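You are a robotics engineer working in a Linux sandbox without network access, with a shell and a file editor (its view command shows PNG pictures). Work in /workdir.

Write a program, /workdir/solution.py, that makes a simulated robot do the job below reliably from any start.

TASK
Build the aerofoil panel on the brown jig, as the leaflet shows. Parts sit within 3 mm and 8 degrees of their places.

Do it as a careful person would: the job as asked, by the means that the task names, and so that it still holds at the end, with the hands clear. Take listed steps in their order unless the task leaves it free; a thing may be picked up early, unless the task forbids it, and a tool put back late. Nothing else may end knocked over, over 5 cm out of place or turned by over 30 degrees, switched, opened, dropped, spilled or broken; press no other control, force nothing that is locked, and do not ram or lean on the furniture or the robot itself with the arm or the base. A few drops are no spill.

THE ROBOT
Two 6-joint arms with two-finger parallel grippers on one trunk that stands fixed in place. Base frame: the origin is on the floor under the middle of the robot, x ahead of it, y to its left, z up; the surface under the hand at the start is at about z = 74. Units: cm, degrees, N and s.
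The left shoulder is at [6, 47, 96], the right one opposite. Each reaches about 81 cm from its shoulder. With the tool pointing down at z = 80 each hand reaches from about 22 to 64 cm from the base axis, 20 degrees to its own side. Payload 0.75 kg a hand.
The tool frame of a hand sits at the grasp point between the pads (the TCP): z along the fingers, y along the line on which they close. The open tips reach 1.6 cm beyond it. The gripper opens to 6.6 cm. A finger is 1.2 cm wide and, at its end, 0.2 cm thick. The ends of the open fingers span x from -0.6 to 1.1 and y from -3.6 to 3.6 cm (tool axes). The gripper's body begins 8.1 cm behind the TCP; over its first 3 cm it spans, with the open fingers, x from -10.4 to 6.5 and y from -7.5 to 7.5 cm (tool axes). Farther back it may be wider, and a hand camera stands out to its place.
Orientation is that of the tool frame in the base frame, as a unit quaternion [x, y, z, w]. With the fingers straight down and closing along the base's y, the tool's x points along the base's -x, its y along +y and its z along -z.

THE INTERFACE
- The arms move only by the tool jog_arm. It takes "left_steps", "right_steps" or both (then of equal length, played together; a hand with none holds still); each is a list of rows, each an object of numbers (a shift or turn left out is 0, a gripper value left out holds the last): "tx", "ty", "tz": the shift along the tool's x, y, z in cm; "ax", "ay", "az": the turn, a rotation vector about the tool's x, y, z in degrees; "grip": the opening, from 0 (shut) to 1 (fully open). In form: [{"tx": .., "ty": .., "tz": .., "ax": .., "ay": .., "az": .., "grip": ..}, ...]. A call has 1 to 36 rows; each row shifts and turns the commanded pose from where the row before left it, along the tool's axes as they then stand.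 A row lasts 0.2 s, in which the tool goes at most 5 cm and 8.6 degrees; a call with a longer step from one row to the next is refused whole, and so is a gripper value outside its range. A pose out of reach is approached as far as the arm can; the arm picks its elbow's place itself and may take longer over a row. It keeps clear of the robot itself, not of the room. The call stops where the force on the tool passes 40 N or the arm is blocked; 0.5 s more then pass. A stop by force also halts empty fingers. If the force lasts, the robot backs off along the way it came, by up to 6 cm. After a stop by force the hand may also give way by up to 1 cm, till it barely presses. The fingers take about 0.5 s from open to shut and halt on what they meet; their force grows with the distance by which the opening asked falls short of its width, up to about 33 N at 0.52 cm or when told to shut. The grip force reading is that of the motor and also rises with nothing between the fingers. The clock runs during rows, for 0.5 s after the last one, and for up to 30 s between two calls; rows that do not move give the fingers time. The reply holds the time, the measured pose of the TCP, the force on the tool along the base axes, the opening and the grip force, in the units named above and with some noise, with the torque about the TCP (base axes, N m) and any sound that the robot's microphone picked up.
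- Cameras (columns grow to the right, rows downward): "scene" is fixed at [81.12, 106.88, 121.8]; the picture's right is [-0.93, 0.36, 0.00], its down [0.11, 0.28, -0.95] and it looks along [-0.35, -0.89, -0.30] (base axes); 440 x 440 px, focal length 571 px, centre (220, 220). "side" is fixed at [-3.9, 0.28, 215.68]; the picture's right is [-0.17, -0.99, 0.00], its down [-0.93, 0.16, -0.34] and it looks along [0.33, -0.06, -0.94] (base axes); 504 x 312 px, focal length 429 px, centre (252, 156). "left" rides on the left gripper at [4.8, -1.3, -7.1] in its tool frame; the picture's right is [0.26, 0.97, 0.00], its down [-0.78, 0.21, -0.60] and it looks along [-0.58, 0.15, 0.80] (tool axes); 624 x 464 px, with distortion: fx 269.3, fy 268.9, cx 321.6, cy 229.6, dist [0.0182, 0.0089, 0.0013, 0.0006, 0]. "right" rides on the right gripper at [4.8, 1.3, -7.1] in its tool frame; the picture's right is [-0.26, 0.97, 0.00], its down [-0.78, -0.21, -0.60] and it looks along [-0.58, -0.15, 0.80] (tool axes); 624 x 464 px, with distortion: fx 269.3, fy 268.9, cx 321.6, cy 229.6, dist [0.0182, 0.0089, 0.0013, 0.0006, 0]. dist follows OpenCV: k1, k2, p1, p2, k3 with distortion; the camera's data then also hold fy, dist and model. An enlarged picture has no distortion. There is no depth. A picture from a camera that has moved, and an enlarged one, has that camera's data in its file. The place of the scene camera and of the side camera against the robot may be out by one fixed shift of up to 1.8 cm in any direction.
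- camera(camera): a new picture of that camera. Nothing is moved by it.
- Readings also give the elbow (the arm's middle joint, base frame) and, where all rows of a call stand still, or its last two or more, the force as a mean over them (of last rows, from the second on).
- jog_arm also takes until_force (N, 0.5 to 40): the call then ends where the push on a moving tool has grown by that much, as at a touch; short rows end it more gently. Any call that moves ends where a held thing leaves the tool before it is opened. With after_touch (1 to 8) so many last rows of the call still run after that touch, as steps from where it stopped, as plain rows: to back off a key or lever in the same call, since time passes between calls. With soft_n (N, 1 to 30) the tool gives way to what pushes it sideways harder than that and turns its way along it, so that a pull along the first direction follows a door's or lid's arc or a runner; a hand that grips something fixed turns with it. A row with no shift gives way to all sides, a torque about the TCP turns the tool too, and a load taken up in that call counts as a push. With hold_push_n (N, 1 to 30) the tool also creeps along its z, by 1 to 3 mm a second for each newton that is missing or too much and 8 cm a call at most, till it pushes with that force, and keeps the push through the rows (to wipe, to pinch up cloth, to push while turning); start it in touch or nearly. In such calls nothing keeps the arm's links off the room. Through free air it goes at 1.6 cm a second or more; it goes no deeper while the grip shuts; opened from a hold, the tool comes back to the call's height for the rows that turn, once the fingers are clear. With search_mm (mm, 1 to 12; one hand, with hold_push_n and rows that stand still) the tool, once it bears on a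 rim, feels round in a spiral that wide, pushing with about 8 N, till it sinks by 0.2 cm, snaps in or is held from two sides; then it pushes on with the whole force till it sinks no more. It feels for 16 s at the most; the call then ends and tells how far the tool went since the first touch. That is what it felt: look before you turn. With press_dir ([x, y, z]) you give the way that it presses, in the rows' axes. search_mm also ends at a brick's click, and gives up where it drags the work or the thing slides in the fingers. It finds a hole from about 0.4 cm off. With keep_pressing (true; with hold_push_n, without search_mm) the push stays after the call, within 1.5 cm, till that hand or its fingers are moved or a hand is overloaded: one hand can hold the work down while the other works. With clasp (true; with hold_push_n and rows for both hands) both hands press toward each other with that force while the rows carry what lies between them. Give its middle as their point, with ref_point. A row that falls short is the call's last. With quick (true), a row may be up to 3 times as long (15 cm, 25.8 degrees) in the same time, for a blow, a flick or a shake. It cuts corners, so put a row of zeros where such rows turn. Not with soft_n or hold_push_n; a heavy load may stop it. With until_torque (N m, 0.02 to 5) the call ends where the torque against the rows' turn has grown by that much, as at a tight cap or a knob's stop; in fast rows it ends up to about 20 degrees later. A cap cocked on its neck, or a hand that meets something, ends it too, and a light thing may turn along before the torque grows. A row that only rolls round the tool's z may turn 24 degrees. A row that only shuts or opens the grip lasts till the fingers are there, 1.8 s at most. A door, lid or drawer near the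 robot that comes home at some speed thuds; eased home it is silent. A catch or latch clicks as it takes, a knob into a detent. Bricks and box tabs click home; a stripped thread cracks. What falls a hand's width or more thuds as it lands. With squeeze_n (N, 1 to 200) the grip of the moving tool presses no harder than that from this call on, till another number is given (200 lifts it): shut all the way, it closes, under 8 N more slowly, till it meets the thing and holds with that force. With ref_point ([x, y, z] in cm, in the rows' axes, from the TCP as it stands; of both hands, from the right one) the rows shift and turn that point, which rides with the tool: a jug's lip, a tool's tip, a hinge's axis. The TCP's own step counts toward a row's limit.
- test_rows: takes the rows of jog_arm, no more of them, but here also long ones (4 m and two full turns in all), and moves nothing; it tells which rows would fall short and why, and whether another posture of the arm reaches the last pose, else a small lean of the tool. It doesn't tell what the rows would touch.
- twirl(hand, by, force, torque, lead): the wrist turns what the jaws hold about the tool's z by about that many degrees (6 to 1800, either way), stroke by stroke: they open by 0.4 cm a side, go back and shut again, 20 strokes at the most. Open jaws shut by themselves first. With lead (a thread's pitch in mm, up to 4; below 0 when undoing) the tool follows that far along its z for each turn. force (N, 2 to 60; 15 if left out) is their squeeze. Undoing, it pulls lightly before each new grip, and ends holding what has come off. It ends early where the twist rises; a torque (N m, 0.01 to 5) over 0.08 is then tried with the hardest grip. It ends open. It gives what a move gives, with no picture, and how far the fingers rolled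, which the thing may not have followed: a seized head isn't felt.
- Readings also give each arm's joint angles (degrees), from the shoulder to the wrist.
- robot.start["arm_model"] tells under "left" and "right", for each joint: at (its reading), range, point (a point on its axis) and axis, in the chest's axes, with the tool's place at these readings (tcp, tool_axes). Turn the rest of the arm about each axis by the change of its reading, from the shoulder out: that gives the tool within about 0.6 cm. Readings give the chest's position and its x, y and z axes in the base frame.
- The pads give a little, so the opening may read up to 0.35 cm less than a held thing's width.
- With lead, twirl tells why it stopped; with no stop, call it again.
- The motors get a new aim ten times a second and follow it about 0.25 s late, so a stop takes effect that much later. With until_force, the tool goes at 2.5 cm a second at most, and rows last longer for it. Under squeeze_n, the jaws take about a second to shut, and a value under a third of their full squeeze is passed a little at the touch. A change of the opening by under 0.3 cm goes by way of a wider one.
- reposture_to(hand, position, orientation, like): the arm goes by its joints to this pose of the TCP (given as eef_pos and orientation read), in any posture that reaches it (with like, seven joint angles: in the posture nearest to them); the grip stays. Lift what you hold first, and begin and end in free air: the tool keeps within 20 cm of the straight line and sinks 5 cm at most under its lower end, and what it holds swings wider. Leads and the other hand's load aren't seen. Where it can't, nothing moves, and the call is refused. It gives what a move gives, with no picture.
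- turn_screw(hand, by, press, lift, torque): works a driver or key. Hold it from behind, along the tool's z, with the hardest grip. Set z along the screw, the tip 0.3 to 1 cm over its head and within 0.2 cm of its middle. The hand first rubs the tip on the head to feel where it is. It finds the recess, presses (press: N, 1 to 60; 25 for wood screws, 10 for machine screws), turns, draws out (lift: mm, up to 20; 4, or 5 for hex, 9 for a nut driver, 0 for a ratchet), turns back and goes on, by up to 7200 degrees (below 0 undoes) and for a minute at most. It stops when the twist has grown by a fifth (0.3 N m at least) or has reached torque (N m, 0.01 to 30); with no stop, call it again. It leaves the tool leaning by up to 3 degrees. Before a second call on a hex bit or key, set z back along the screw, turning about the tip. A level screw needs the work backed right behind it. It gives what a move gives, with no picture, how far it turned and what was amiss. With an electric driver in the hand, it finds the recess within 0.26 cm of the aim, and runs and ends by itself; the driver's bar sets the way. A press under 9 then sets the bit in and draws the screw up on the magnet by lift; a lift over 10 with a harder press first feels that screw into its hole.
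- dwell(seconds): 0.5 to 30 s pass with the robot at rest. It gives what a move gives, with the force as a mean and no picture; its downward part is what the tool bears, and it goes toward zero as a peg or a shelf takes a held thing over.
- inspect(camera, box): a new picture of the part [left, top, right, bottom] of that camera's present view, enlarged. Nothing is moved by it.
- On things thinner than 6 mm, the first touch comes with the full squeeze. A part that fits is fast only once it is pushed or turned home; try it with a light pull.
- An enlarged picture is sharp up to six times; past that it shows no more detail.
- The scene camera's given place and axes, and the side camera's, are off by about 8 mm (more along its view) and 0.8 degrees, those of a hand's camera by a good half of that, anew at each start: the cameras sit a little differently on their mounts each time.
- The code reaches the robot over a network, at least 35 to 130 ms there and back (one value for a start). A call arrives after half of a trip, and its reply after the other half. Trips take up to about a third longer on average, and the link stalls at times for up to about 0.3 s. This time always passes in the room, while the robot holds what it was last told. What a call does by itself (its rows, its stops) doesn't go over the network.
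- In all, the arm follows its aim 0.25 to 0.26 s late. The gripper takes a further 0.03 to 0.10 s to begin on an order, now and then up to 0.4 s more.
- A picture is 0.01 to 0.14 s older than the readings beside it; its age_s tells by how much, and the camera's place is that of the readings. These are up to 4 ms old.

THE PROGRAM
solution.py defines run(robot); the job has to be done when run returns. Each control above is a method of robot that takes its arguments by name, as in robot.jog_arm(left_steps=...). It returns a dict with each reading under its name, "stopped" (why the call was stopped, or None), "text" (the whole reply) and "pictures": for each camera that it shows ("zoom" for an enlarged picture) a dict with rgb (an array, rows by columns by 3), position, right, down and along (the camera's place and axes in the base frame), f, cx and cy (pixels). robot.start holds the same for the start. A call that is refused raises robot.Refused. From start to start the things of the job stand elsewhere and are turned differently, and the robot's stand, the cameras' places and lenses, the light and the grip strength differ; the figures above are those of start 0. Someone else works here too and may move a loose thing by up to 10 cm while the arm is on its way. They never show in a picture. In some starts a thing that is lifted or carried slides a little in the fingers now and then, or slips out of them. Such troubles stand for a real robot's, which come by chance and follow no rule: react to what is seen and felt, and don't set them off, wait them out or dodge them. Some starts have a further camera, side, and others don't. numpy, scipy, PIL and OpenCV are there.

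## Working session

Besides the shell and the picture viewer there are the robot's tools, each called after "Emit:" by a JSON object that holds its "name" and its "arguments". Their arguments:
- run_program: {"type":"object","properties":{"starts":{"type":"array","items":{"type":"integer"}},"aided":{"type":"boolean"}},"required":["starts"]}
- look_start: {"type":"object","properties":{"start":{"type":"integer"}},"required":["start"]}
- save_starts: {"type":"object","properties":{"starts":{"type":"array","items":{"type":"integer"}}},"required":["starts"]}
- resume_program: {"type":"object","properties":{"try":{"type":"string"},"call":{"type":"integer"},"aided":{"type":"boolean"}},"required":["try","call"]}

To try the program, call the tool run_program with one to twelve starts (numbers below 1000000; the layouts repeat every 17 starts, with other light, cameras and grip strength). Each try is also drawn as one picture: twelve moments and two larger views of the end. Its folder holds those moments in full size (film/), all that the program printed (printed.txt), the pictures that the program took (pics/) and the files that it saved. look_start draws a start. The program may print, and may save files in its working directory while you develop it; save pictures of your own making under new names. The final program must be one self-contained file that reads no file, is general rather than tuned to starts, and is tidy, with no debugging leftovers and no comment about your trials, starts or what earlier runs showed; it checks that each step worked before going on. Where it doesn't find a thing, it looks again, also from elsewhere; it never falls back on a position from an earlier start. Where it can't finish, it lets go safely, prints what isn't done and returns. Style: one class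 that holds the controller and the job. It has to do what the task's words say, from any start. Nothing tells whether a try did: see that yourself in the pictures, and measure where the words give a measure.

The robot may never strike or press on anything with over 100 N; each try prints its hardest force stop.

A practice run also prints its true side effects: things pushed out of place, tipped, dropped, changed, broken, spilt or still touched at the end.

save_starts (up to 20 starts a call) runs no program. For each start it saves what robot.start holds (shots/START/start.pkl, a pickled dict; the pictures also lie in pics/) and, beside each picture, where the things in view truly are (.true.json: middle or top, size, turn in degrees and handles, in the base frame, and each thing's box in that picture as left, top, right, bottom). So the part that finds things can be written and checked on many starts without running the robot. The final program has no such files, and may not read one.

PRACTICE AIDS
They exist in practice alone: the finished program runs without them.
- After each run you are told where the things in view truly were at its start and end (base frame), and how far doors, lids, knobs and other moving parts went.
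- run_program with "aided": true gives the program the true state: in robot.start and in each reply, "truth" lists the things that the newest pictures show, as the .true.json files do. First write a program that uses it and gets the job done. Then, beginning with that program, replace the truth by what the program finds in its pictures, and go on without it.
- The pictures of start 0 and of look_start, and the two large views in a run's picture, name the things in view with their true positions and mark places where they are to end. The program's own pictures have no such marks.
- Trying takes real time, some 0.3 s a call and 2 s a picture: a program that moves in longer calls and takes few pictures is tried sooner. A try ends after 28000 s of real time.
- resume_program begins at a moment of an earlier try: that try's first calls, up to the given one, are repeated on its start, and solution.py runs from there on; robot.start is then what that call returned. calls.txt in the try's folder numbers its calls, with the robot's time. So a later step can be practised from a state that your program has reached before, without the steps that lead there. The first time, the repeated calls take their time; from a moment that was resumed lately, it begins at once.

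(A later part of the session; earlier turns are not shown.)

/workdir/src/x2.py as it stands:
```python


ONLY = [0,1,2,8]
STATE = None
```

```bash
cd /workdir; ls; wc -l src/*; cat dv.sh mk.sh; cat src/a_geom.py src/b_view.py
```

```text
__pycache__
dev
dv.sh
mk.sh
mont.py
pics
runs
shots
solution.py
src
start0
tmp
  278 src/a_geom.py
  136 src/b_view.py
   95 src/c_arm.py
   85 src/d_kinds.py
  147 src/d_shapes.py
  266 src/e_core.py
  247 src/f_find.py
  129 src/g_plan.py
  185 src/h_move.py
   90 src/i_job.py
  112 src/x1.py
    4 src/x2.py
   31 src/y_debug.py
 1805 total
#!/bin/sh
# dv.sh 'ONLY' [RUN STEP]
cd /workdir
python - "$@" <<'P'
import sys,pickle,base64,zlib
s=None
if len(sys.argv)>2:
    d=pickle.load(open(f'runs/{sys.argv[2]}/log.pkl','rb'))['snaps'][int(sys.argv[3])];s=base64.b64encode(zlib.compress(pickle.dumps(d))).decode();print('resume at call',d['n'])
open('src/x2.py','w').write(f'\n\nONLY = {sys.argv[1]}\nSTATE = {s!r}\n')
P
./mk.sh y_debug.py x1.py x2.py
#!/bin/sh
cd /workdir/src; cat a_geom.py b_view.py c_arm.py d_shapes.py d_kinds.py e_core.py f_find.py g_plan.py h_move.py i_job.py "$@" > ../solution.py; python -m py_compile ../solution.py
"""Builds the aerofoil panel on its jig with two soft arms that are steered by their hand cameras."""
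from functools import lru_cache

import cv2
import numpy as np
from scipy.sparse.csgraph import dijkstra
from scipy.spatial import ConvexHull
from scipy.spatial.transform import Rotation


# ---------------------------------------------------------------- poses (4 x 4 matrices, cm and degrees)

def pose(p=(0, 0, 0), R=None):
    p, R = np.asarray(p, float), np.eye(3) if R is None else np.asarray(R)
    T = np.zeros(np.broadcast_shapes(p.shape[:-1], R.shape[:-2]) + (4, 4))
    T[..., :3, :3], T[..., :3, 3], T[..., 3, 3] = R, p, 1
    return T


def shift(x=0.0, y=0.0, z=0.0):
    return pose(np.stack(np.broadcast_arrays(x, y, z), -1))


def spin(axis, degrees):
    i, j = {"x": (1, 2), "y": (2, 0), "z": (0, 1)}[axis]
    c, s = np.cos(np.radians(degrees)), np.sin(np.radians(degrees))
    T = np.tile(np.eye(4), np.shape(c) + (1, 1))
    T[..., i, i], T[..., i, j], T[..., j, i], T[..., j, j] = c, -s, s, c
    return T


def inv(T):
    R = np.swapaxes(T[..., :3, :3], -1, -2)
    return pose(-(R @ T[..., :3, 3:])[..., 0], R)


def exp6(v):
    """The pose of a shift and a rotation vector."""
    v = np.array(v, float)
    return pose(v[..., :3], Rotation.from_rotvec(v[..., 3:], degrees=True).as_matrix())


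def log6(T):
    return np.concatenate([T[..., :3, 3], Rotation.from_matrix(T[..., :3, :3].copy()).as_rotvec(degrees=True)], -1)


def adjoint(T):
    """Turns a small motion in the frame T into the same motion in the frame that T is given in."""
    R = T[:3, :3]
    return np.block([[R, np.radians(np.cross(T[:3, 3], R.T).T)], [np.zeros((3, 3)), R]])


def carry(T, points):
    return np.asarray(points, float) @ np.swapaxes(T[..., :3, :3], -1, -2) + (T[..., None, :3, 3] if T.ndim > 2 else T[:3, 3])


def unit(v):
    v = np.asarray(v, float)
    return v / np.maximum(np.linalg.norm(v, axis=-1, keepdims=True), 1e-12)


def apart(A, B):
    """Distance and angle between two poses."""
    v = log6(inv(A) @ B)
    return np.linalg.norm(v[..., :3], axis=-1), np.linalg.norm(v[..., 3:], axis=-1)


def heading(T):
    return np.degrees(np.arctan2(T[..., 1, 0], T[..., 0, 0]))


def wrap(degrees):
    return (degrees + 180.0) % 360.0 - 180.0


def doubt(*sigmas):
    """A covariance from six standard deviations, or from one for the shifts and one for the turns."""
    return np.diag(np.repeat(sigmas, 6 // len(sigmas)) ** 2.0)


def grid(*axes):
    return [a.ravel() for a in np.meshgrid(*axes, indexing="ij")]


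def pointing(yaw=0.0, ahead=0.0, aside=0.0):
    """The tool pointing down and closing along y, then leant toward +x and +y, then turned about z."""
    return spin("z", yaw) @ spin("x", aside) @ spin("y", 180 - np.asarray(ahead, float))


def leaning(yaw, lean, toward):
    """The tool pointing down and turned about z, then leant toward a heading."""
    return spin("z", toward) @ spin("y", -lean) @ pointing(yaw - toward)


def backed(tool, distance):
    """A tool's pose drawn back, half along the fingers and half straight up."""
    return pose(np.asarray(distance)[..., None] * unit([0, 0, 1] - tool[..., :3, 2])) @ tool


# ---------------------------------------------------------------- shapes

def ear_clip(polygon):
    """Index triples that fill a plane polygon."""
    P = np.asarray(polygon, float)

    def side(a, b, c):
        return (b[0] - a[0]) * (c[..., 1] - a[1]) - (b[1] - a[1]) * (c[..., 0] - a[0])

    left = list(range(len(P)))
    if sum(side(P[0], P[i], P[i + 1]) for i in range(1, len(P) - 1)) < 0:
        left.reverse()
    triples = []
    while len(left) > 3:
        for k in range(len(left)):
            a, b, c = left[k - 1], left[k], left[(k + 1) % len(left)]
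            rest = P[[i for i in left if i not in (a, b, c)]]
            inside = (side(P[a], P[b], rest) > 0) & (side(P[b], P[c], rest) > 0) & (side(P[c], P[a], rest) > 0)
            if side(P[a], P[b], P[c]) >= 0 and not inside.any():
                break
        triples.append((a, b, c))
        del left[k]
    return triples + [tuple(left)]


class Shape:
    """A rigid form: triangles that hide things, edges that a picture can show, and convex solids to keep off."""

    def __init__(self):
        self.triangles = np.zeros((0, 3, 3))
        self.edges = np.zeros((0, 4, 3))      # two ends and the normals of the two faces
        self.sharp = np.zeros(0, bool)        # the others show only as an outline
        self.solids = []                      # points along the edges, and face planes
        self.cloud = np.zeros((0, 3))         # all those points

    def add_edges(self, rows, sharp):
        self.edges = np.concatenate([self.edges, rows])
        self.sharp = np.r_[self.sharp, np.broadcast_to(sharp, len(rows))]

    def add_face(self, ring):
        normal = np.cross(ring, np.roll(ring, -1, 0)).sum(0)
        flat = np.delete(ring, np.argmax(abs(normal)), 1)
        self.triangles = np.concatenate([self.triangles, ring[np.array(ear_clip(flat))]])

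    def add_solid(self, corners):
        hull = ConvexHull(corners)
        lines = [hull.points[hull.vertices]]
        for k, (triple, neighbours) in enumerate(zip(hull.simplices, hull.neighbors)):
            for opposite, other in enumerate(neighbours):
                if other > k and hull.equations[k, :3] @ hull.equations[other, :3] < 0.97:
                    a, b = hull.points[np.delete(triple, opposite)]
                    lines.append(np.linspace(a, b, int(min(np.linalg.norm(b - a) / 0.45, 40)) + 2)[1:-1])
        self.solids.append((np.concatenate(lines), np.unique(hull.equations.round(4), axis=0)))
        self.cloud = np.concatenate([self.cloud, *lines])
        return self

    def loft(self, a, b, caps=(True, True), rims=(True, True), hollow=False, seams=True, solid=True):
        """The body between two rings of points, or the hole between them. A "foot" rim stands on something."""
        a, b = np.asarray(a, float), np.asarray(b, float)
        axis = unit(np.cross(a, np.roll(a, -1, 0)).sum(0))
        if axis @ (b.mean(0) - a.mean(0)) < 0:
            a, b, axis = a[::-1], b[::-1], -axis
        a2, b2 = np.roll(a, -1, 0), np.roll(b, -1, 0)
        walls = unit(np.cross(b2 - a, b - a2)) * (-1 if hollow else 1)
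        before = np.roll(walls, 1, 0)
        self.triangles = np.concatenate([self.triangles, np.stack([a, a2, b2], 1), np.stack([a, b2, b], 1)])
        if seams:
            self.add_edges(np.stack([a, b, before, walls], 1), (before * walls).sum(1) < 0.85)
        for ring, following, normal, cap, rim in ((a, a2, -axis, caps[0], rims[0]), (b, b2, axis, caps[1], rims[1])):
            if rim:
                other = walls if rim == "foot" else np.broadcast_to(normal, walls.shape)
                self.add_edges(np.stack([ring, following, walls, other], 1), True)
            if cap:
                self.add_face(ring)
        if solid and not hollow:
            self.add_solid(np.r_[a, b])
        return self

    def box(self, x, y, z, standing=False, **options):
        return self.loft(rectangle(x, y, z[0]), rectangle(x, y, z[1]), rims=("foot" if standing else True, True), **options)

    def prism(self, profile, y, **options):
        """A profile in x and z, drawn out along y."""
        return self.loft([(u, y[0], w) for u, w in profile], [(u, y[1], w) for u, w in profile], **options)

    def add(self, other, place):
        self.triangles = np.concatenate([self.triangles, carry(place, other.triangles)])
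        self.add_edges(np.concatenate([carry(place, other.edges[:, :2]), other.edges[:, 2:] @ place[:3, :3].T], 1), other.sharp)
        return self

    def rests(self):
        """The poses in which the shape lies still on the plane z = 0, with its middle over the origin."""
        hull, middle = ConvexHull(self.cloud), self.solids[0][0].mean(0)
        found = []
        for plane in hull.equations[np.argsort(hull.equations[:, 2])]:
            height = -(plane[:3] @ middle + plane[3])
            foot = middle + (height - 0.002) * plane[:3]
            if (hull.equations[:, :3] @ foot + hull.equations[:, 3]).max() < 0 and all(T[2, :3] @ plane[:3] > -0.97 for T in found):
                turn = Rotation.align_vectors([[0, 0, -1]], [plane[:3]])[0].as_matrix()
                found.append(pose([0, 0, height], turn) @ pose(-middle))
        return np.array(found)

    def ends(self):
        """Points on the axes of the shape, near its ends."""
        low, high = self.solids[0][0].min(0), self.solids[0][0].max(0)
        return (low + high) / 2 + np.r_[np.eye(3)[:2], -np.eye(3)[:2]] * np.maximum((high - low) / 2 - 0.4, 0)

    def points(self, step):
        """Points along the edges, with the number of the edge that each lies on."""
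        a, b = self.edges[:, 0], self.edges[:, 1]
        counts = np.maximum(1, np.round(np.linalg.norm(b - a, axis=1) / step)).astype(int)
        index = np.repeat(np.arange(len(a)), counts)
        t = (np.arange(len(index)) - (np.cumsum(counts) - counts)[index] + 0.5) / counts[index]
        return a[index] + t[:, None] * (b - a)[index], index

    def gap(self, points, far):
        """How near points come to the solids (below 0: inside), up to far."""
        def within(chosen, corners):
            for axis, (low, high) in enumerate(zip(corners.min(0) - far, corners.max(0) + far)):
                values = points[chosen, axis]
                chosen = chosen[(values > low) & (values < high)]
            return chosen

        result = np.full(len(points), float(far))
        close = within(np.arange(len(points)), self.cloud)
        for corners, planes in self.solids if len(close) else ():
            near = within(close, corners)
            result[near] = np.minimum(result[near], (points[near] @ planes[:, :3].T + planes[:, 3]).max(1))
        return result

    def clearance(self, other, places, far):
        """How near another shape comes at each of its places in this one's frame, up to far."""
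        result = np.full(len(places), float(far))
        low, high = other.cloud.min(0), other.cloud.max(0)
        middles, halves = carry(places, [(low + high) / 2])[:, 0], abs(places[:, :3, :3]) @ (high - low) / 2 + far
        near = ((middles + halves > self.cloud.min(0)) & (middles - halves < self.cloud.max(0))).all(1)
        if near.any():
            for a, b, T in ((self, other, places[near]), (other, self, inv(places[near]))):
                result[near] = np.minimum(result[near], a.gap(carry(T, b.cloud).reshape(-1, 3), far).reshape(len(T), -1).min(1))
        return result


def rectangle(x, y, z):
    return [(x[0], y[0], z), (x[1], y[0], z), (x[1], y[1], z), (x[0], y[1], z)]


def circle(u, v, radius, n=16):
    t = np.arange(n) * 2 * np.pi / n
    return np.c_[u + radius * np.cos(t), v + radius * np.sin(t)]


def level(ring, z):
    return [(u, v, z) for u, v in ring]


def span(middle, half):
    return middle - half, middle + half


def hidden(points, triangles, slack=0.04):
    """Which points lie behind a triangle; both are given in a camera's frame."""
    result = np.zeros(len(points), bool)
    triangles = triangles[triangles[:, :, 2].max(1) > 0.5]
    if not len(points) or not len(triangles):
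        return result
    flat = (points[:, :2] / points[:, 2:]).astype(np.float32)
    corners = (triangles[:, :, :2] / np.maximum(triangles[:, :, 2:], 1e-3)).astype(np.float32)
    low, high = corners.min(1), corners.max(1)
    near = ((low <= flat.max(0)) & (high >= flat.min(0))).all(1)
    triangles, low, high = triangles[near], low[near], high[near]
    i, j = np.nonzero((flat[:, :1] >= low[:, 0]) & (flat[:, :1] <= high[:, 0])
                      & (flat[:, 1:] >= low[:, 1]) & (flat[:, 1:] <= high[:, 1]))
    a, b, c = triangles[:, 0], triangles[:, 1], triangles[:, 2]
    sides = np.stack([np.cross(a, b), np.cross(b, c), np.cross(c, a)], 1)
    volume = (sides[:, 0] * c).sum(1)
    weights = np.einsum("nkd,nd->nk", sides[j], points[i]) / np.where(abs(volume) < 1e-9, np.inf, volume)[j, None]
    behind = (weights.min(1) > 0) & (weights.sum(1) > 1 + slack / np.linalg.norm(points[i], axis=1))
    result[i[behind]] = True
    return result


# ---------------------------------------------------------------- pictures

class View:
    """One picture without distortion. Its camera's place in the room and what screens the view are set by its taker."""

    maps = {}

    def __init__(self, picture):
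        self.f, self.centre = float(picture["f"]), np.array([picture["cx"], picture["cy"]]) - 0.5
        axes = np.c_[picture["right"], picture["down"], picture["along"]]
        self.camera = pose(picture["position"], Rotation.from_matrix(axes).as_matrix())
        self.rgb = picture["rgb"].astype(np.float32)
        self.height, self.width = self.rgb.shape[:2]
        self.valid = np.ones((self.height, self.width), np.uint8)
        if "dist" in picture:
            key = (self.f, picture["fy"], *self.centre, *picture["dist"])
            if key not in View.maps:
                K = np.array([[self.f, 0, self.centre[0]], [0, picture["fy"], self.centre[1]], [0, 0, 1]])
                ideal = K.copy()
                ideal[1, 1] = self.f
                View.maps[key] = cv2.initUndistortRectifyMap(
                    K, np.array(picture["dist"], float), None, ideal, (self.width, self.height), cv2.CV_32FC1)
            self.rgb = np.maximum(cv2.remap(self.rgb, *View.maps[key], cv2.INTER_CUBIC, borderMode=cv2.BORDER_REPLICATE), 0)
            self.valid = cv2.remap(self.valid, *View.maps[key], cv2.INTER_NEAREST)
        self.valid = cv2.erode(self.valid, np.ones((7, 7), np.uint8), borderValue=0)
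        self.tone = cv2.GaussianBlur(self.rgb, (0, 0), 0.6) + 25.0
        self.zoom = 1.0

    def pixel(self, points):
        """Pixels of points that are given in the camera's frame."""
        return self.f * points[..., :2] / np.maximum(points[..., 2:], 1e-3) + self.centre

    def project(self, points):
        return self.pixel(carry(inv(self.camera), points))

    def ground(self, pixels, z):
        """Where the rays of pixels meet a level plane."""
        flat = (np.asarray(pixels, float) - self.centre) / self.f
        rays = np.concatenate([flat, np.ones(flat.shape[:-1] + (1,))], -1) @ self.camera[:3, :3].T
        return self.camera[:3, 3] + rays * (z - self.camera[2, 3]) / np.minimum(rays[..., 2:], -1e-3)

    def inside(self, pixels):
        u, v = np.moveaxis(np.round(np.clip(pixels, -1, 9999)).astype(int), -1, 0)
        ok = (u >= 0) & (v >= 0) & (u < self.width) & (v < self.height)
        ok[ok] = self.valid[v[ok], u[ok]] > 0
        return ok

    @staticmethod
    def sample(image, pixels):
        pixels = np.clip(pixels, -9, 9999).astype(np.float32)
        flat = pixels.reshape(len(pixels), -1, 2)
        values = cv2.remap(image, flat[..., 0], flat[..., 1], cv2.INTER_LINEAR, borderMode=cv2.BORDER_REPLICATE)
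        return values.reshape(pixels.shape[:-1] + image.shape[2:])

    def silhouette(self, shape, place, mask=None, corner=(0, 0)):
        """Paints the solids of a shape, whose place is in the camera's frame, into a mask with this corner."""
        mask = np.zeros_like(self.valid) if mask is None else mask
        for cloud, _ in shape.solids:
            seen = carry(place, cloud)
            pixels = np.clip(self.pixel(seen[seen[:, 2] > 1]) - corner, -4000, 4000)
            if len(pixels) > 2:
                cv2.fillConvexPoly(mask, cv2.convexHull(np.round(pixels * 4).astype(np.int32)), 1, shift=2)
        return mask

    def edges(self, shape, place, screens, spacing=3.0):
        """Points on the edges of a shape that the camera sees, and their normals in the picture.

        The shape's place and the other triangles that may hide it are given in the camera's frame."""
        depth = max(6.0, np.linalg.norm(carry(place, shape.edges[:, 0]), axis=1).mean())
        points, index = shape.points(spacing * np.sqrt(self.zoom) * depth / self.f)
        edges = shape.edges[index]
        toward = unit(inv(place)[:3, 3] - points)
        facing = np.stack([(edges[:, 2] * toward).sum(1), (edges[:, 3] * toward).sum(1)], 1)
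        keep = (facing.max(1) > 0.03) & (shape.sharp[index] | (facing.min(1) <= 0.03))
        seen = carry(place, points)
        keep &= (seen[:, 2] > 2) & self.inside(self.pixel(seen))
        keep[keep] = ~hidden(seen[keep], np.concatenate([screens, carry(place, shape.triangles)]))
        tangent = self.pixel(carry(place, points + 0.01 * unit(edges[:, 1] - edges[:, 0]))) - self.pixel(seen)
        keep &= np.linalg.norm(tangent, axis=1) * seen[:, 2] / self.f > 0.002
        return points[keep], unit(tangent[keep])[:, ::-1] * [1, -1]

    def steps_across(self, pixels, normals, reach):
        """For each point the three clearest colour steps along its normal: offsets and strengths."""
        offsets = np.arange(-reach - 1.5, reach + 1.6, 0.5)
        along = normals[:, ::-1] * [1, -1]
        line = pixels[:, None] + offsets[:, None] * normals[:, None]
        tone = sum(self.sample(self.tone, line + k * along[:, None]) for k in (-1.2, 0, 1.2)) / 3
        slope = tone[:, 2:] - tone[:, :-2]
        size = np.linalg.norm(slope, axis=2)
        slope = slope / cv2.blur(tone, (9, 1))[:, 1:-1]
        strength = np.linalg.norm(slope + 1.5 * (slope - slope.mean(2, keepdims=True)), axis=2)
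        before, here, after = size[:, :-2], size[:, 1:-1], size[:, 2:]
        peaks = np.where((here >= before) & (here > after), strength[:, 1:-1], 0)
        exact = offsets[2:-2] + 0.25 * (before - after) / np.minimum(before - 2 * here + after, -1e-9)
        best = np.argsort(-peaks, axis=1)[:, :3]
        return np.take_along_axis(exact, best, 1), np.take_along_axis(peaks, best, 1)

    def fit(self, shape, expected, spread, screens, reaches=(4, 2), start=None):
        """Lays a shape's edges on those of the picture. Its place is in the camera's frame, its spread in its own.

        Gives the place, its covariance, and the share and the number of the edge points that were found."""
        prior, scale = np.linalg.inv(spread), self.zoom ** 0.7
        place = expected if start is None else start
        for reach in reaches:
            points, normals = self.edges(shape, place, screens)
            if len(points) < 8:
                return expected, spread, 0.0, 0
            seen = carry(place, points)
            offsets, strengths = self.steps_across(self.pixel(seen), normals, reach * scale)
            clarity = np.clip((strengths - 0.035) / 0.1, 0, 1)
            slope = np.c_[normals, -(normals * seen[:, :2]).sum(1) / seen[:, 2]] * (self.f / seen[:, 2:]) @ place[:3, :3]
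            J = np.c_[slope, np.radians(np.cross(points, slope))] / scale
            x, gone, rows = np.zeros(6), log6(inv(expected) @ place), np.arange(len(points))
            for k in range(9):
                misses = offsets / scale - (J @ x)[:, None]
                weights = clarity * np.exp(-(misses / max(0.7, 1.2 * reach * 0.75 ** k)) ** 2)
                best = weights.argmax(1)
                miss, weight = misses[rows, best], weights[rows, best] / 0.5
                H = prior + J.T @ (J * weight[:, None])
                x += np.linalg.solve(H, J.T @ (weight * miss) - prior @ (gone + x))
            place = place @ exp6(x)
        found = ((abs(misses) < 0.9) & (strengths > 0.05)).any(1)
        return place, np.linalg.inv(H), found.mean(), int(found.sum())

    def scores(self, points, normals, places, width):
        """How clear a step there is, about width pixels wide, under edge points at each of many places."""
        smooth = np.log(cv2.GaussianBlur(self.tone, (0, 0), 0.6 * width))
        smooth += 1.5 * (smooth - smooth.mean(2, keepdims=True))
        result = []
        for batch in np.array_split(places, len(places) // 2000 + 1):
            pixels = self.pixel(carry(batch, points))
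            step = self.sample(smooth, pixels + width * normals) - self.sample(smooth, pixels - width * normals)
            result.append((np.tanh(np.linalg.norm(step, axis=2) / 0.5) * self.inside(pixels)).mean(1))
        return np.concatenate(result)
```

```bash
cd /workdir; cat src/c_arm.py src/d_shapes.py src/d_kinds.py
```

```text
# ---------------------------------------------------------------- the arms

class Arm:
    """The geometry of one arm (waist, shoulder, elbow, forearm roll, wrist pitch, tool roll) and what is known of it."""

    USED = [0, 1, 3, 4, 5, 6]
    SAG = np.array([0.05, -0.8, 0.55, 0, -0.4, 0])          # how far the aim stands off a joint at rest,
    PLAY = np.array([0.33, 0.8, 0.35, 0.12, 0.12, 0.12])    # and how much farther friction keeps it from a moving one

    def __init__(self, name, start):
        model = start["arm_model"][name]
        at, point, axis = (np.array(model[key])[self.USED] for key in ("at", "point", "axis"))
        self.name, self.side = name, np.sign(point[1, 1])
        self.signs = np.array([np.sign(axis[0, 2]), 1, 1] * 2)[[0, 1, 2, 3, 4, 0]]
        self.limits = np.sort(np.array(model["range"])[self.USED] * self.signs[:, None], axis=1)
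        self.shoulder = point[1] + start["chest position"]
        self.upper = carry(inv(spin("z", at[0] * self.signs[0]) @ spin("y", at[1])), point[2] - point[1]) * [1, 0, 1]
        self.forearm = np.linalg.norm(point[4] - point[2])
        self.hand = np.linalg.norm(model["tcp"] - point[4])
        self.errors = np.zeros(15)      # of the joints' zeros, the hand's seat and the shoulder's place
        self.trim = np.eye(4)           # what the last picture added to these, valid near where it was taken
        self.slack = np.zeros(6)        # where in its play each joint's aim stands
        self.sag = Arm.SAG              # as last seen in free air
        self.parked = False
        self.held = self.hold = self.span = self.body = None
        self.update(start)
        self.aim = self.q.copy()
        self.mount = inv(self.forward(self.q)) @ View(start["pictures"][name]).camera

    def elbow(self, q):
        return shift(*self.shoulder) @ spin("z", q[..., 0]) @ spin("y", q[..., 1]) @ shift(*self.upper)

    def forward(self, q):
        """The tool's pose as the motors read it."""
        wrist = self.elbow(q) @ spin("y", q[..., 2]) @ shift(z=self.forearm)
        return wrist @ spin("z", q[..., 3]) @ spin("y", q[..., 4]) @ spin("z", q[..., 5]) @ shift(z=self.hand)

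    def inverse(self, T):
        """Joint angles for poses, elbow up and wrist bent down; not a number where they are out of reach."""
        x, y, z = np.moveaxis(T[..., :3, 3] - self.hand * T[..., :3, 2] - self.shoulder, -1, 0)
        upper, crank = np.linalg.norm(self.upper), np.arctan2(self.upper[0], self.upper[2])
        cosine = (x * x + y * y + z * z - upper ** 2 - self.forearm ** 2) / (2 * upper * self.forearm)
        bend = np.arccos(np.where(abs(cosine) < 1, cosine, np.nan))
        slope = np.arctan2(np.hypot(x, y), z) - np.arctan2(self.forearm * np.sin(bend), upper + self.forearm * np.cos(bend))
        q = np.degrees([np.arctan2(y, x), slope - crank, bend + crank])
        R = inv(spin("z", q[0]) @ spin("y", q[1] + q[2])) @ T
        wrist = np.degrees([np.arctan2(R[..., 1, 2], R[..., 0, 2]), np.arccos(np.clip(R[..., 2, 2], -1, 1)),
                            np.arctan2(R[..., 2, 1], -R[..., 2, 0])])
        return np.moveaxis(np.concatenate([q, wrist]), 0, -1)

    def update(self, reply):
        """Takes the readings, each of them rounded, together to find the joint angles."""
        read = {key[len(self.name) + 1:]: np.array(value) for key, value in reply.items() if key.startswith(self.name + "_")}
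        q = read["joint angles"][self.USED] * self.signs + np.r_[np.zeros((1, 6)), np.eye(6) * 0.1]
        tool = pose(read["eef_pos"], Rotation.from_quat(read["orientation"]).as_matrix())
        misses = np.c_[log6(inv(tool) @ self.forward(q)) / np.repeat([0.012, 0.04], 3),
                       (self.elbow(q)[:, :3, 3] - read["elbow"]) / 0.012, (q - q[0]) / 0.035]
        self.q = q[0] - 0.1 * np.linalg.lstsq((misses[1:] - misses[0]).T, misses[0], rcond=None)[0]
        self.width, self.force = float(read["grip_width"]), read["force"]

    def calibrated(self, q, errors):
        return pose(errors[..., 12:]) @ self.forward(q + errors[..., :6]) @ exp6(errors[..., 6:12])

    def tool(self, q=None):
        """Where the fingers truly are at these joint readings."""
        return self.trim @ self.calibrated(self.q if q is None else q, self.errors)

    def joints(self, tool):
        """The joint readings at which the fingers truly are at this pose."""
        return self.inverse(pose(-self.errors[12:]) @ inv(self.trim) @ tool @ inv(exp6(self.errors[6:12]))) - self.errors[:6]

    def room(self, q):
        """By how many degrees a posture stays inside the joints' ranges, short of a straight elbow or wrist."""
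        low, high = self.limits[:, 0].copy(), self.limits[:, 1].copy()
        low[2:5], high[3] = (28, -115, 10), 115
        return np.nan_to_num(np.minimum(q - low, high - q).min(-1), nan=-99.0)

    def strain(self):
        """How far under the hand its aim lies, beyond what weight and friction account for."""
        return self.forward(self.q)[2, 3] - self.forward(self.aim - self.slack - self.sag)[2, 3]

    def spine(self, q):
        """Points along the forearm (eight) and on to the hand's body."""
        elbow, tool = self.elbow(q)[..., :3, 3], self.forward(q)
        wrist, body = (tool[..., :3, 3] - back * tool[..., :3, 2] for back in (self.hand, 10))
        return np.moveaxis(np.concatenate([np.linspace(elbow, wrist, 8), np.linspace(wrist, body, 4)[1:]]), 0, -2)


def elbow_room(one, q_one, other, q_other):
    """The room between the forearm of either arm and the other arm."""
    distances = np.linalg.norm(one.spine(q_one)[..., None, :] - other.spine(q_other)[..., None, :, :], axis=-1)
    distances[..., 8:, 8:] = np.inf
    return distances.min((-1, -2)) - 11


# ---------------------------------------------------------------- the things (x along the chord, y along the span)

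TABLE = 74.0
BOARD = 1.85                                  # the jig's thickness; its origin is the middle of its top
STATIONS = np.array([-16.2, -11.5, -6.9, -2.3, 2.3, 6.9, 11.5, 16.2])
TABS = (-5.4, 5.2)


def fingers(width):
    """The ends of the two fingers in the tool's frame; the picture shows only their outline."""
    shape = Shape()
    for s in (-1, 1):
        shape.loft(rectangle((-0.26, 0.74), (s * width / 2, s * (width / 2 + 0.18)), 1.62),
                   rectangle((-1.73, 1.58), (s * (width / 2 + 0.41), s * (width / 2 + 1.97)), -2.5), rims=(True, False))
    shape.sharp[:] = False
    return shape


def finger_screens(width):
    shape = Shape()
    for s in (-1, 1):
        shape.loft(rectangle((-0.3, 0.8), (s * (width / 2 - 0.05), s * (width / 2 + 0.24)), 1.68),
                   rectangle((-3.7, 2.8), (s * (width / 2 + 0.7), s * (width / 2 + 3.9)), -7.0), solid=False)
        shape.box((-1, 3.05), (s * (width / 2 + 0.55), s * (width / 2 + 2.5)), (-7, -5.1), solid=False)
    return shape.triangles


def opened(width, by=1.4):
    return np.round(np.minimum(width + by, 6.6), 1)


@lru_cache(None)
def gripper(width):
    """The hand as solids. All but the ends of the fingers are grown by the room that they need."""
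    shape = Shape()
    shape.triangles = finger_screens(width)
    for s in (-1, 1):
        rings = [rectangle(x, (s * (width / 2 + inner), s * (width / 2 + outer)), z) for z, x, inner, outer in
                 ((1.62, (-0.26, 0.74), 0, 0.18), (-2.5, (-1.8, 1.65), 0.3, 2.0), (-8, (-4.0, 3.2), 0.3, 4.0))]
        shape.add_solid(rings[0] + rings[1]).add_solid(rings[1] + rings[2])
    for x, y, z in ((span(0, 3.1), span(0, 8.3), (-11.6, -7.0)), ((2.5, 7.2), span(0, 3.0), (-11, -5.8)),
                    ((-11.6, -3), span(0, 3.2), (-15.4, -8.9)), (span(0, 3.9), span(0, 3.9), (-25, -11))):
        shape.add_solid(rectangle(x, y, z[0]) + rectangle(x, y, z[1]))
    return shape


def jig():
    shape = Shape().box(span(0, 9.47), span(0, 18.96), (-BOARD, 0), True, caps=(False, False))
    for y in STATIONS:
        half = 0.34 if abs(y) > 16 else 0.24
        for x in TABS:
            shape.loft(rectangle(span(x, 0.75), span(y, half), -0.19), rectangle(span(x, 0.84), span(y, half + 0.09), 0),
                       caps=(False, False), rims=("foot", True), hollow=True, seams=False)
    shape.prism([(-8.5, 0), (-7.53, 0), (-8.11, 0.38), (-8.58, 0.38)], span(0, 16.5))
    for x in (-2.2, 1.8):
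        shape.box(span(x, 0.15), span(0, 1.2), (0, 0.46), True)
    for end in (-1, 1):
        for s in (-1, 1):
            shape.loft(rectangle((-3.28 + s * 0.425, -3.28 + s), (end * 16.68, end * 18.3), 0),
                       rectangle((-3.28 + s * 0.6, -3.28 + s), (end * 16.68, end * 18.3), 0.71), rims=("foot", True))
        shape.loft(rectangle(span(-3.28, 0.44), (end * 17.65, end * 18.4), 0),
                   rectangle(span(-3.28, 0.44), (end * 17.8, end * 18.4), 0.71), rims=("foot", True))
    return shape


NOSE = [(-3.87, 2.59), (-4.77, 2.55), (-5.9, 2.37), (-6.87, 2.08), (-7.49, 1.83), (-8.07, 1.4), (-8.27, 0.93), (-8.07, 0.52),
        (-7.49, 0.16), (-6.75, 0)]


def rib(half, holes):
    def tab(x):
        return [(x - 0.71, 0), (x - 0.71, -0.95), (x - 0.56, -1.1), (x + 0.56, -1.1), (x + 0.71, -0.95), (x + 0.71, 0)]

    profile = (NOSE + tab(TABS[0]) + [(-3.87, 0), (-3.72, 0.15), (-3.72, 0.8), (-2.86, 0.8), (-2.86, 0.15), (-2.71, 0)] + tab(TABS[1])
               + [(8.73, 0), (8.73, 0.28), (6.2, 1.02), (3.51, 1.7), (3.36, 1.56), (3.36, 0.98), (2.5, 0.98), (2.5, 1.8), (2.35, 1.96),
                  (0.7, 2.24), (-1.0, 2.46), (-2.71, 2.58), (-2.86, 2.43), (-2.86, 1.8), (-3.72, 1.8), (-3.72, 2.44)])
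    shape = Shape().prism(profile, span(0, half), solid=False)
    for ring in ([p for p in profile if p[1] >= 0], tab(TABS[0]), tab(TABS[1])):
        shape.add_solid([(x, y, z) for x, z in ring for y in span(0, half)])
    ring = circle(0, 0, 1, 14)
    for x, z, radius, length in holes:
        shape.prism(ring * radius + [x, z] + np.sign(ring[:, :1]) * [length, 0], span(0, half), caps=(False, False), hollow=True, seams=False)
    return shape


def nose_block():
    """Its origin lies 6 cm before the jig's."""
    profile = [(2.08, 0), (2.23, 0.15), (2.23, 2.59)] + [(x + 6, z) for x, z in NOSE[1:]]
    return Shape().prism([(x, max(z, 0.12)) for x, z in profile], span(0, 2.05)).add_solid(rectangle((-0.8, 2.1), span(0, 1.9), 0) + [(0, 0, 1)])


def pitot():
    shape = nose_block().loft(rectangle((-0.46, 1.25), span(0, 0.29), 2.3), rectangle((-0.46, 1.25), span(0, 0.29), 4.58), rims=(False, True))
    ring = circle(0, 4.3, 0.15, 12)
    return shape.loft([(-3.45, *p) for p in ring], [(-0.46, *p) for p in ring], rims=(False, False))


def tray():
    shape = Shape().box(span(0, 1.69), span(0, 2.04), (0.25, 1.55), caps=(False, False))
    shape.add_solid(rectangle(span(0, 1.55), span(0, 1.9), 0) + [(0, 0, 1)])
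    shape.loft(rectangle(span(0, 0.63), span(0, 1.19), 1.39), rectangle(span(0, 0.77), span(0, 1.33), 1.55), caps=(False, False), hollow=True)
    return shape.loft(rectangle(span(0, 0.77), span(0, 1.33), 1.549), rectangle(span(0, 1.69), span(0, 2.04), 1.55),
                      caps=(False, False), rims=(False, False), seams=False, solid=False)


def servo():
    shape = Shape().box(span(0, 0.595), span(0, 1.15), (0, 2.28)).box(span(0, 0.595), span(0, 1.59), (1.58, 1.79))
    ring = circle(0, 0.56, 0.575)
    return shape.loft(level(ring, 2.28), level(ring, 2.66), rims=("foot", True)).loft(level(ring, 2.86), level(ring, 3.03))


def spar():
    return Shape().box(span(0, 0.4), span(0, 17.6), span(0, 0.4))


def tube():
    return Shape().prism(circle(0, 0, 0.4, 24), span(0, 17.6))


def rack():
    """Its origin is the middle of its top."""
    return Shape().box(span(0, 7.0), span(0, 10.4), (-1.6, 0), True)


def stand():
    """The two bars that the spars lie on, with their pegs. Its origin is the middle between their tops."""
    shape = Shape()
    for y in (-11, 11):
        shape.box(span(0, 4.4), span(y, 0.8), (-1.2, 0), True)
        for x in (-3.65, -2.35, -0.65, 0.65, 2.35, 3.65):
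            shape.box(span(x, 0.14), span(y, 0.8), (0, 0.6), True)
    return shape


def leaflet():
    """Its origin is the middle of its front foot; only its front shows edges."""
    front = np.array([(0, -21, 0.45), (0, 21, 0.45), (14.7, 21, 26.1), (14.7, -21, 26.1)])
    shape = Shape().loft(front, front + [0.15, 0, -0.1], solid=False)
    return shape.add_solid([(x, y, z) for x, z in ((-0.1, 0), (-0.1, 0.5), (14.7, 26.3), (30, 0)) for y in (-21, 21)])


def room():
    """The table and the wall at its right end, in the jig's frame."""
    shape = Shape().add_solid([(x, y, z) for x in (-26, 44) for y in (-56, 130) for z in (-9, -BOARD)])
    return shape.add_solid([(x, y, z) for x in (-90, 44) for y in (-70, -55.3) for z in (-9, 70)])


def jaws(width, floor, frames=np.eye(4), xs=(0,), leans=(0,), cost=0.0):
    """Grasps that close along a frame's y and reach down to its z = floor: the tool's pose, the width and a cost."""
    x, lean, flip = grid(xs, leans, (0, 180))
    tools = shift(x, 0, floor + 0.5 * abs(np.sin(np.radians(lean)))) @ pointing(0, lean) @ spin("z", flip) @ shift(-0.24, 0, -1.62)
    return [(frame @ tool, width, cost + abs(slant) / 45) for frame in frames.reshape(-1, 4, 4) for tool, slant in zip(tools, lean)]


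def all_round(axis, width, middle, depth=0.3):
    """Grasps from every side that close along an axis of a part."""
    frame = {"x": spin("z", 90), "y": np.eye(4), "z": spin("x", 90)}[axis]
    return jaws(width, -depth, pose(middle) @ frame @ spin("y", np.arange(0, 360, 30)), cost=3)


class Kind:
    """A kind of part: its form, its colour by warmth (red over blue), redness (over green) and brightness, and its grasps."""

    def __init__(self, name, shape, colour, grasps, turns=(), squeeze=200, drops=(0,)):
        self.name, self.shape, self.colour, self.squeeze = name, shape, colour, squeeze
        self.turns = np.array([np.eye(4), *turns])       # those that leave it looking the same
        self.drops = np.array(drops)                     # the heights from which it slides home by itself
        self.long = np.ptp(shape.cloud[:, 1]) > 30
        self.rests = shape.rests()
        self.grasps = [grasp for grasp in grasps if shape.clearance(gripper(round(grasp[1] + 0.2, 1)), grasp[0][None], 0.1)[0] > 0]


def kinds():
    ends, across, leans = (np.eye(4), spin("z", 180)), spin("z", 90), np.arange(-45, 46, 15)

    def bar_grasps(floor):
        return [grasp for y in np.arange(-3, 4) * 4.6 for grasp in jaws(0.8, floor, across, [y], leans, abs(y) / 3)]

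    def rib_grasps(width):
        upright = [grasp for x, floor, cost in ((-6.8, 0.8, 5), (-4.5, 1.1, 3), (-2.1, 1.1, 1), (-0.1, 1.1, 0), (1.9, 0.7, 1), (4.6, 0.3, 3),
                                                (6.6, 0.15, 5)) for grasp in jaws(width, floor, xs=[x], leans=leans, cost=cost)]
        return (upright + jaws(width, -1.2, spin("y", 180), (-1.9, 2.1), (-45, 0, 45), 3)
                + jaws(2.5, 0.03 - width / 2, shift(-1, 0, 1.25) @ spin("x", np.array([90, -90])), leans=(-20, 0, 20), cost=3))

    def nose_grasps():
        return all_round("y", 4.1, (0.4, 0, 1.3)) + all_round("x", 4.5, (0, 0, 1.0), 0.4) + all_round("z", 2.55, (1.2, 0, 1.28))

    return {kind.name: kind for kind in (
        Kind("spruce spar", spar(), lambda warm, red, bright: (warm > 0.32) & (red < 0.4), bar_grasps(-0.28),
             [end @ spin("y", roll) for end in ends for roll in (0, 90, 180, 270)][1:]),
        Kind("carbon tube", tube(), lambda warm, red, bright: (bright < -0.4) & (abs(warm) < 0.25), bar_grasps(-0.35),
             [end @ spin("y", roll) for end in ends for roll in (0, -30, -15, 15, 30)][1:]),
        Kind("plywood rib", rib(0.2, [(-5.89, 1.16, 0.58, 0), (-0.23, 1.13, 0.51, 1.22)]),
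             lambda warm, red, bright: (warm > 0.15) & (warm < 0.46), rib_grasps(0.4)),
        Kind("end rib", rib(0.3, [(-0.3, 1.55, 0.25, 0)]), lambda warm, red, bright: (warm < -0.15) & (bright < -0.6), rib_grasps(0.6)),
        Kind("foam block", nose_block(), lambda warm, red, bright: (warm < -0.12) & (warm > -0.45) & (red < 0.48 * warm),
             jaws(4.1, 1.65, xs=[1.1], leans=leans) + nose_grasps(), squeeze=8, drops=(1.05,)),
        Kind("tray", tray(), lambda warm, red, bright: (bright > 0.11) & (abs(warm - 0.05) < 0.14),
             jaws(3.38, 0.6, across, (-0.8, 0, 0.8), np.arange(-30, 31, 10)) + jaws(4.08, 0.8, leans=leans, cost=1)
             + all_round("x", 3.38, (0, 0, 0.8)) + all_round("y", 4.08, (0, 0, 0.8))
             + all_round("z", 1.55, (1.15, 0, 0.78)) + all_round("z", 1.55, (-1.15, 0, 0.78)), ends[1:], drops=(0, 1.75)),
        Kind("servo", servo(), lambda warm, red, bright: (warm < -0.42) & (bright > -1.05),
             jaws(1.19, 1.65, across, leans=leans) + jaws(2.3, 1.85, leans=leans, cost=1.5)
             + all_round("x", 1.19, (0, 0, 1.1), 0.2) + all_round("y", 2.3, (0, 0, 0.8), 0.2), drops=(0, 0.4)),
        Kind("pitot block", pitot(), lambda warm, red, bright: (warm > 0.8) & (red > 0.42),
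             jaws(0.58, 3.0, xs=[0.4], leans=leans) + all_round("y", 0.58, (0.4, 0, 3.7), 0.2) + nose_grasps()))}


class Thing:
    """Something in the room. A part has a kind, and a seat once it lies where it belongs."""

    def __init__(self, shape, place=None, kind=None):
        self.shape, self.place, self.kind = shape, place, kind
        self.seat, self.merit = None, 0.0


class Seat:
    """Where a part belongs on the jig, and how deep it goes in between its neighbours."""

    def __init__(self, name, place, depth):
        self.name, self.place, self.depth = name, place, depth


def leaflet_steps():
    bays = (STATIONS[1:] + STATIONS[:-1]) / 2 + [0.05, 0, 0, 0, 0, 0, -0.05]
    return ([Seat("spruce spar", shift(-3.28, 0, 0.4), 0.7)]
            + [Seat("end rib" if abs(y) > 16 else "plywood rib", shift(y=y), 1.1) for y in STATIONS]
            + [Seat("foam block", shift(-6, y), 2.6) for y in np.delete(bays, 3)]
            + [Seat("tray", shift(-0.2), 2.5), Seat("servo", shift(-0.2), 1.55), Seat("spruce spar", shift(-3.29, 0, 2.2), 0.8),
               Seat("carbon tube", shift(2.93, 0, 1.38), 1.0), Seat("pitot block", shift(-6), 2.6)])
```

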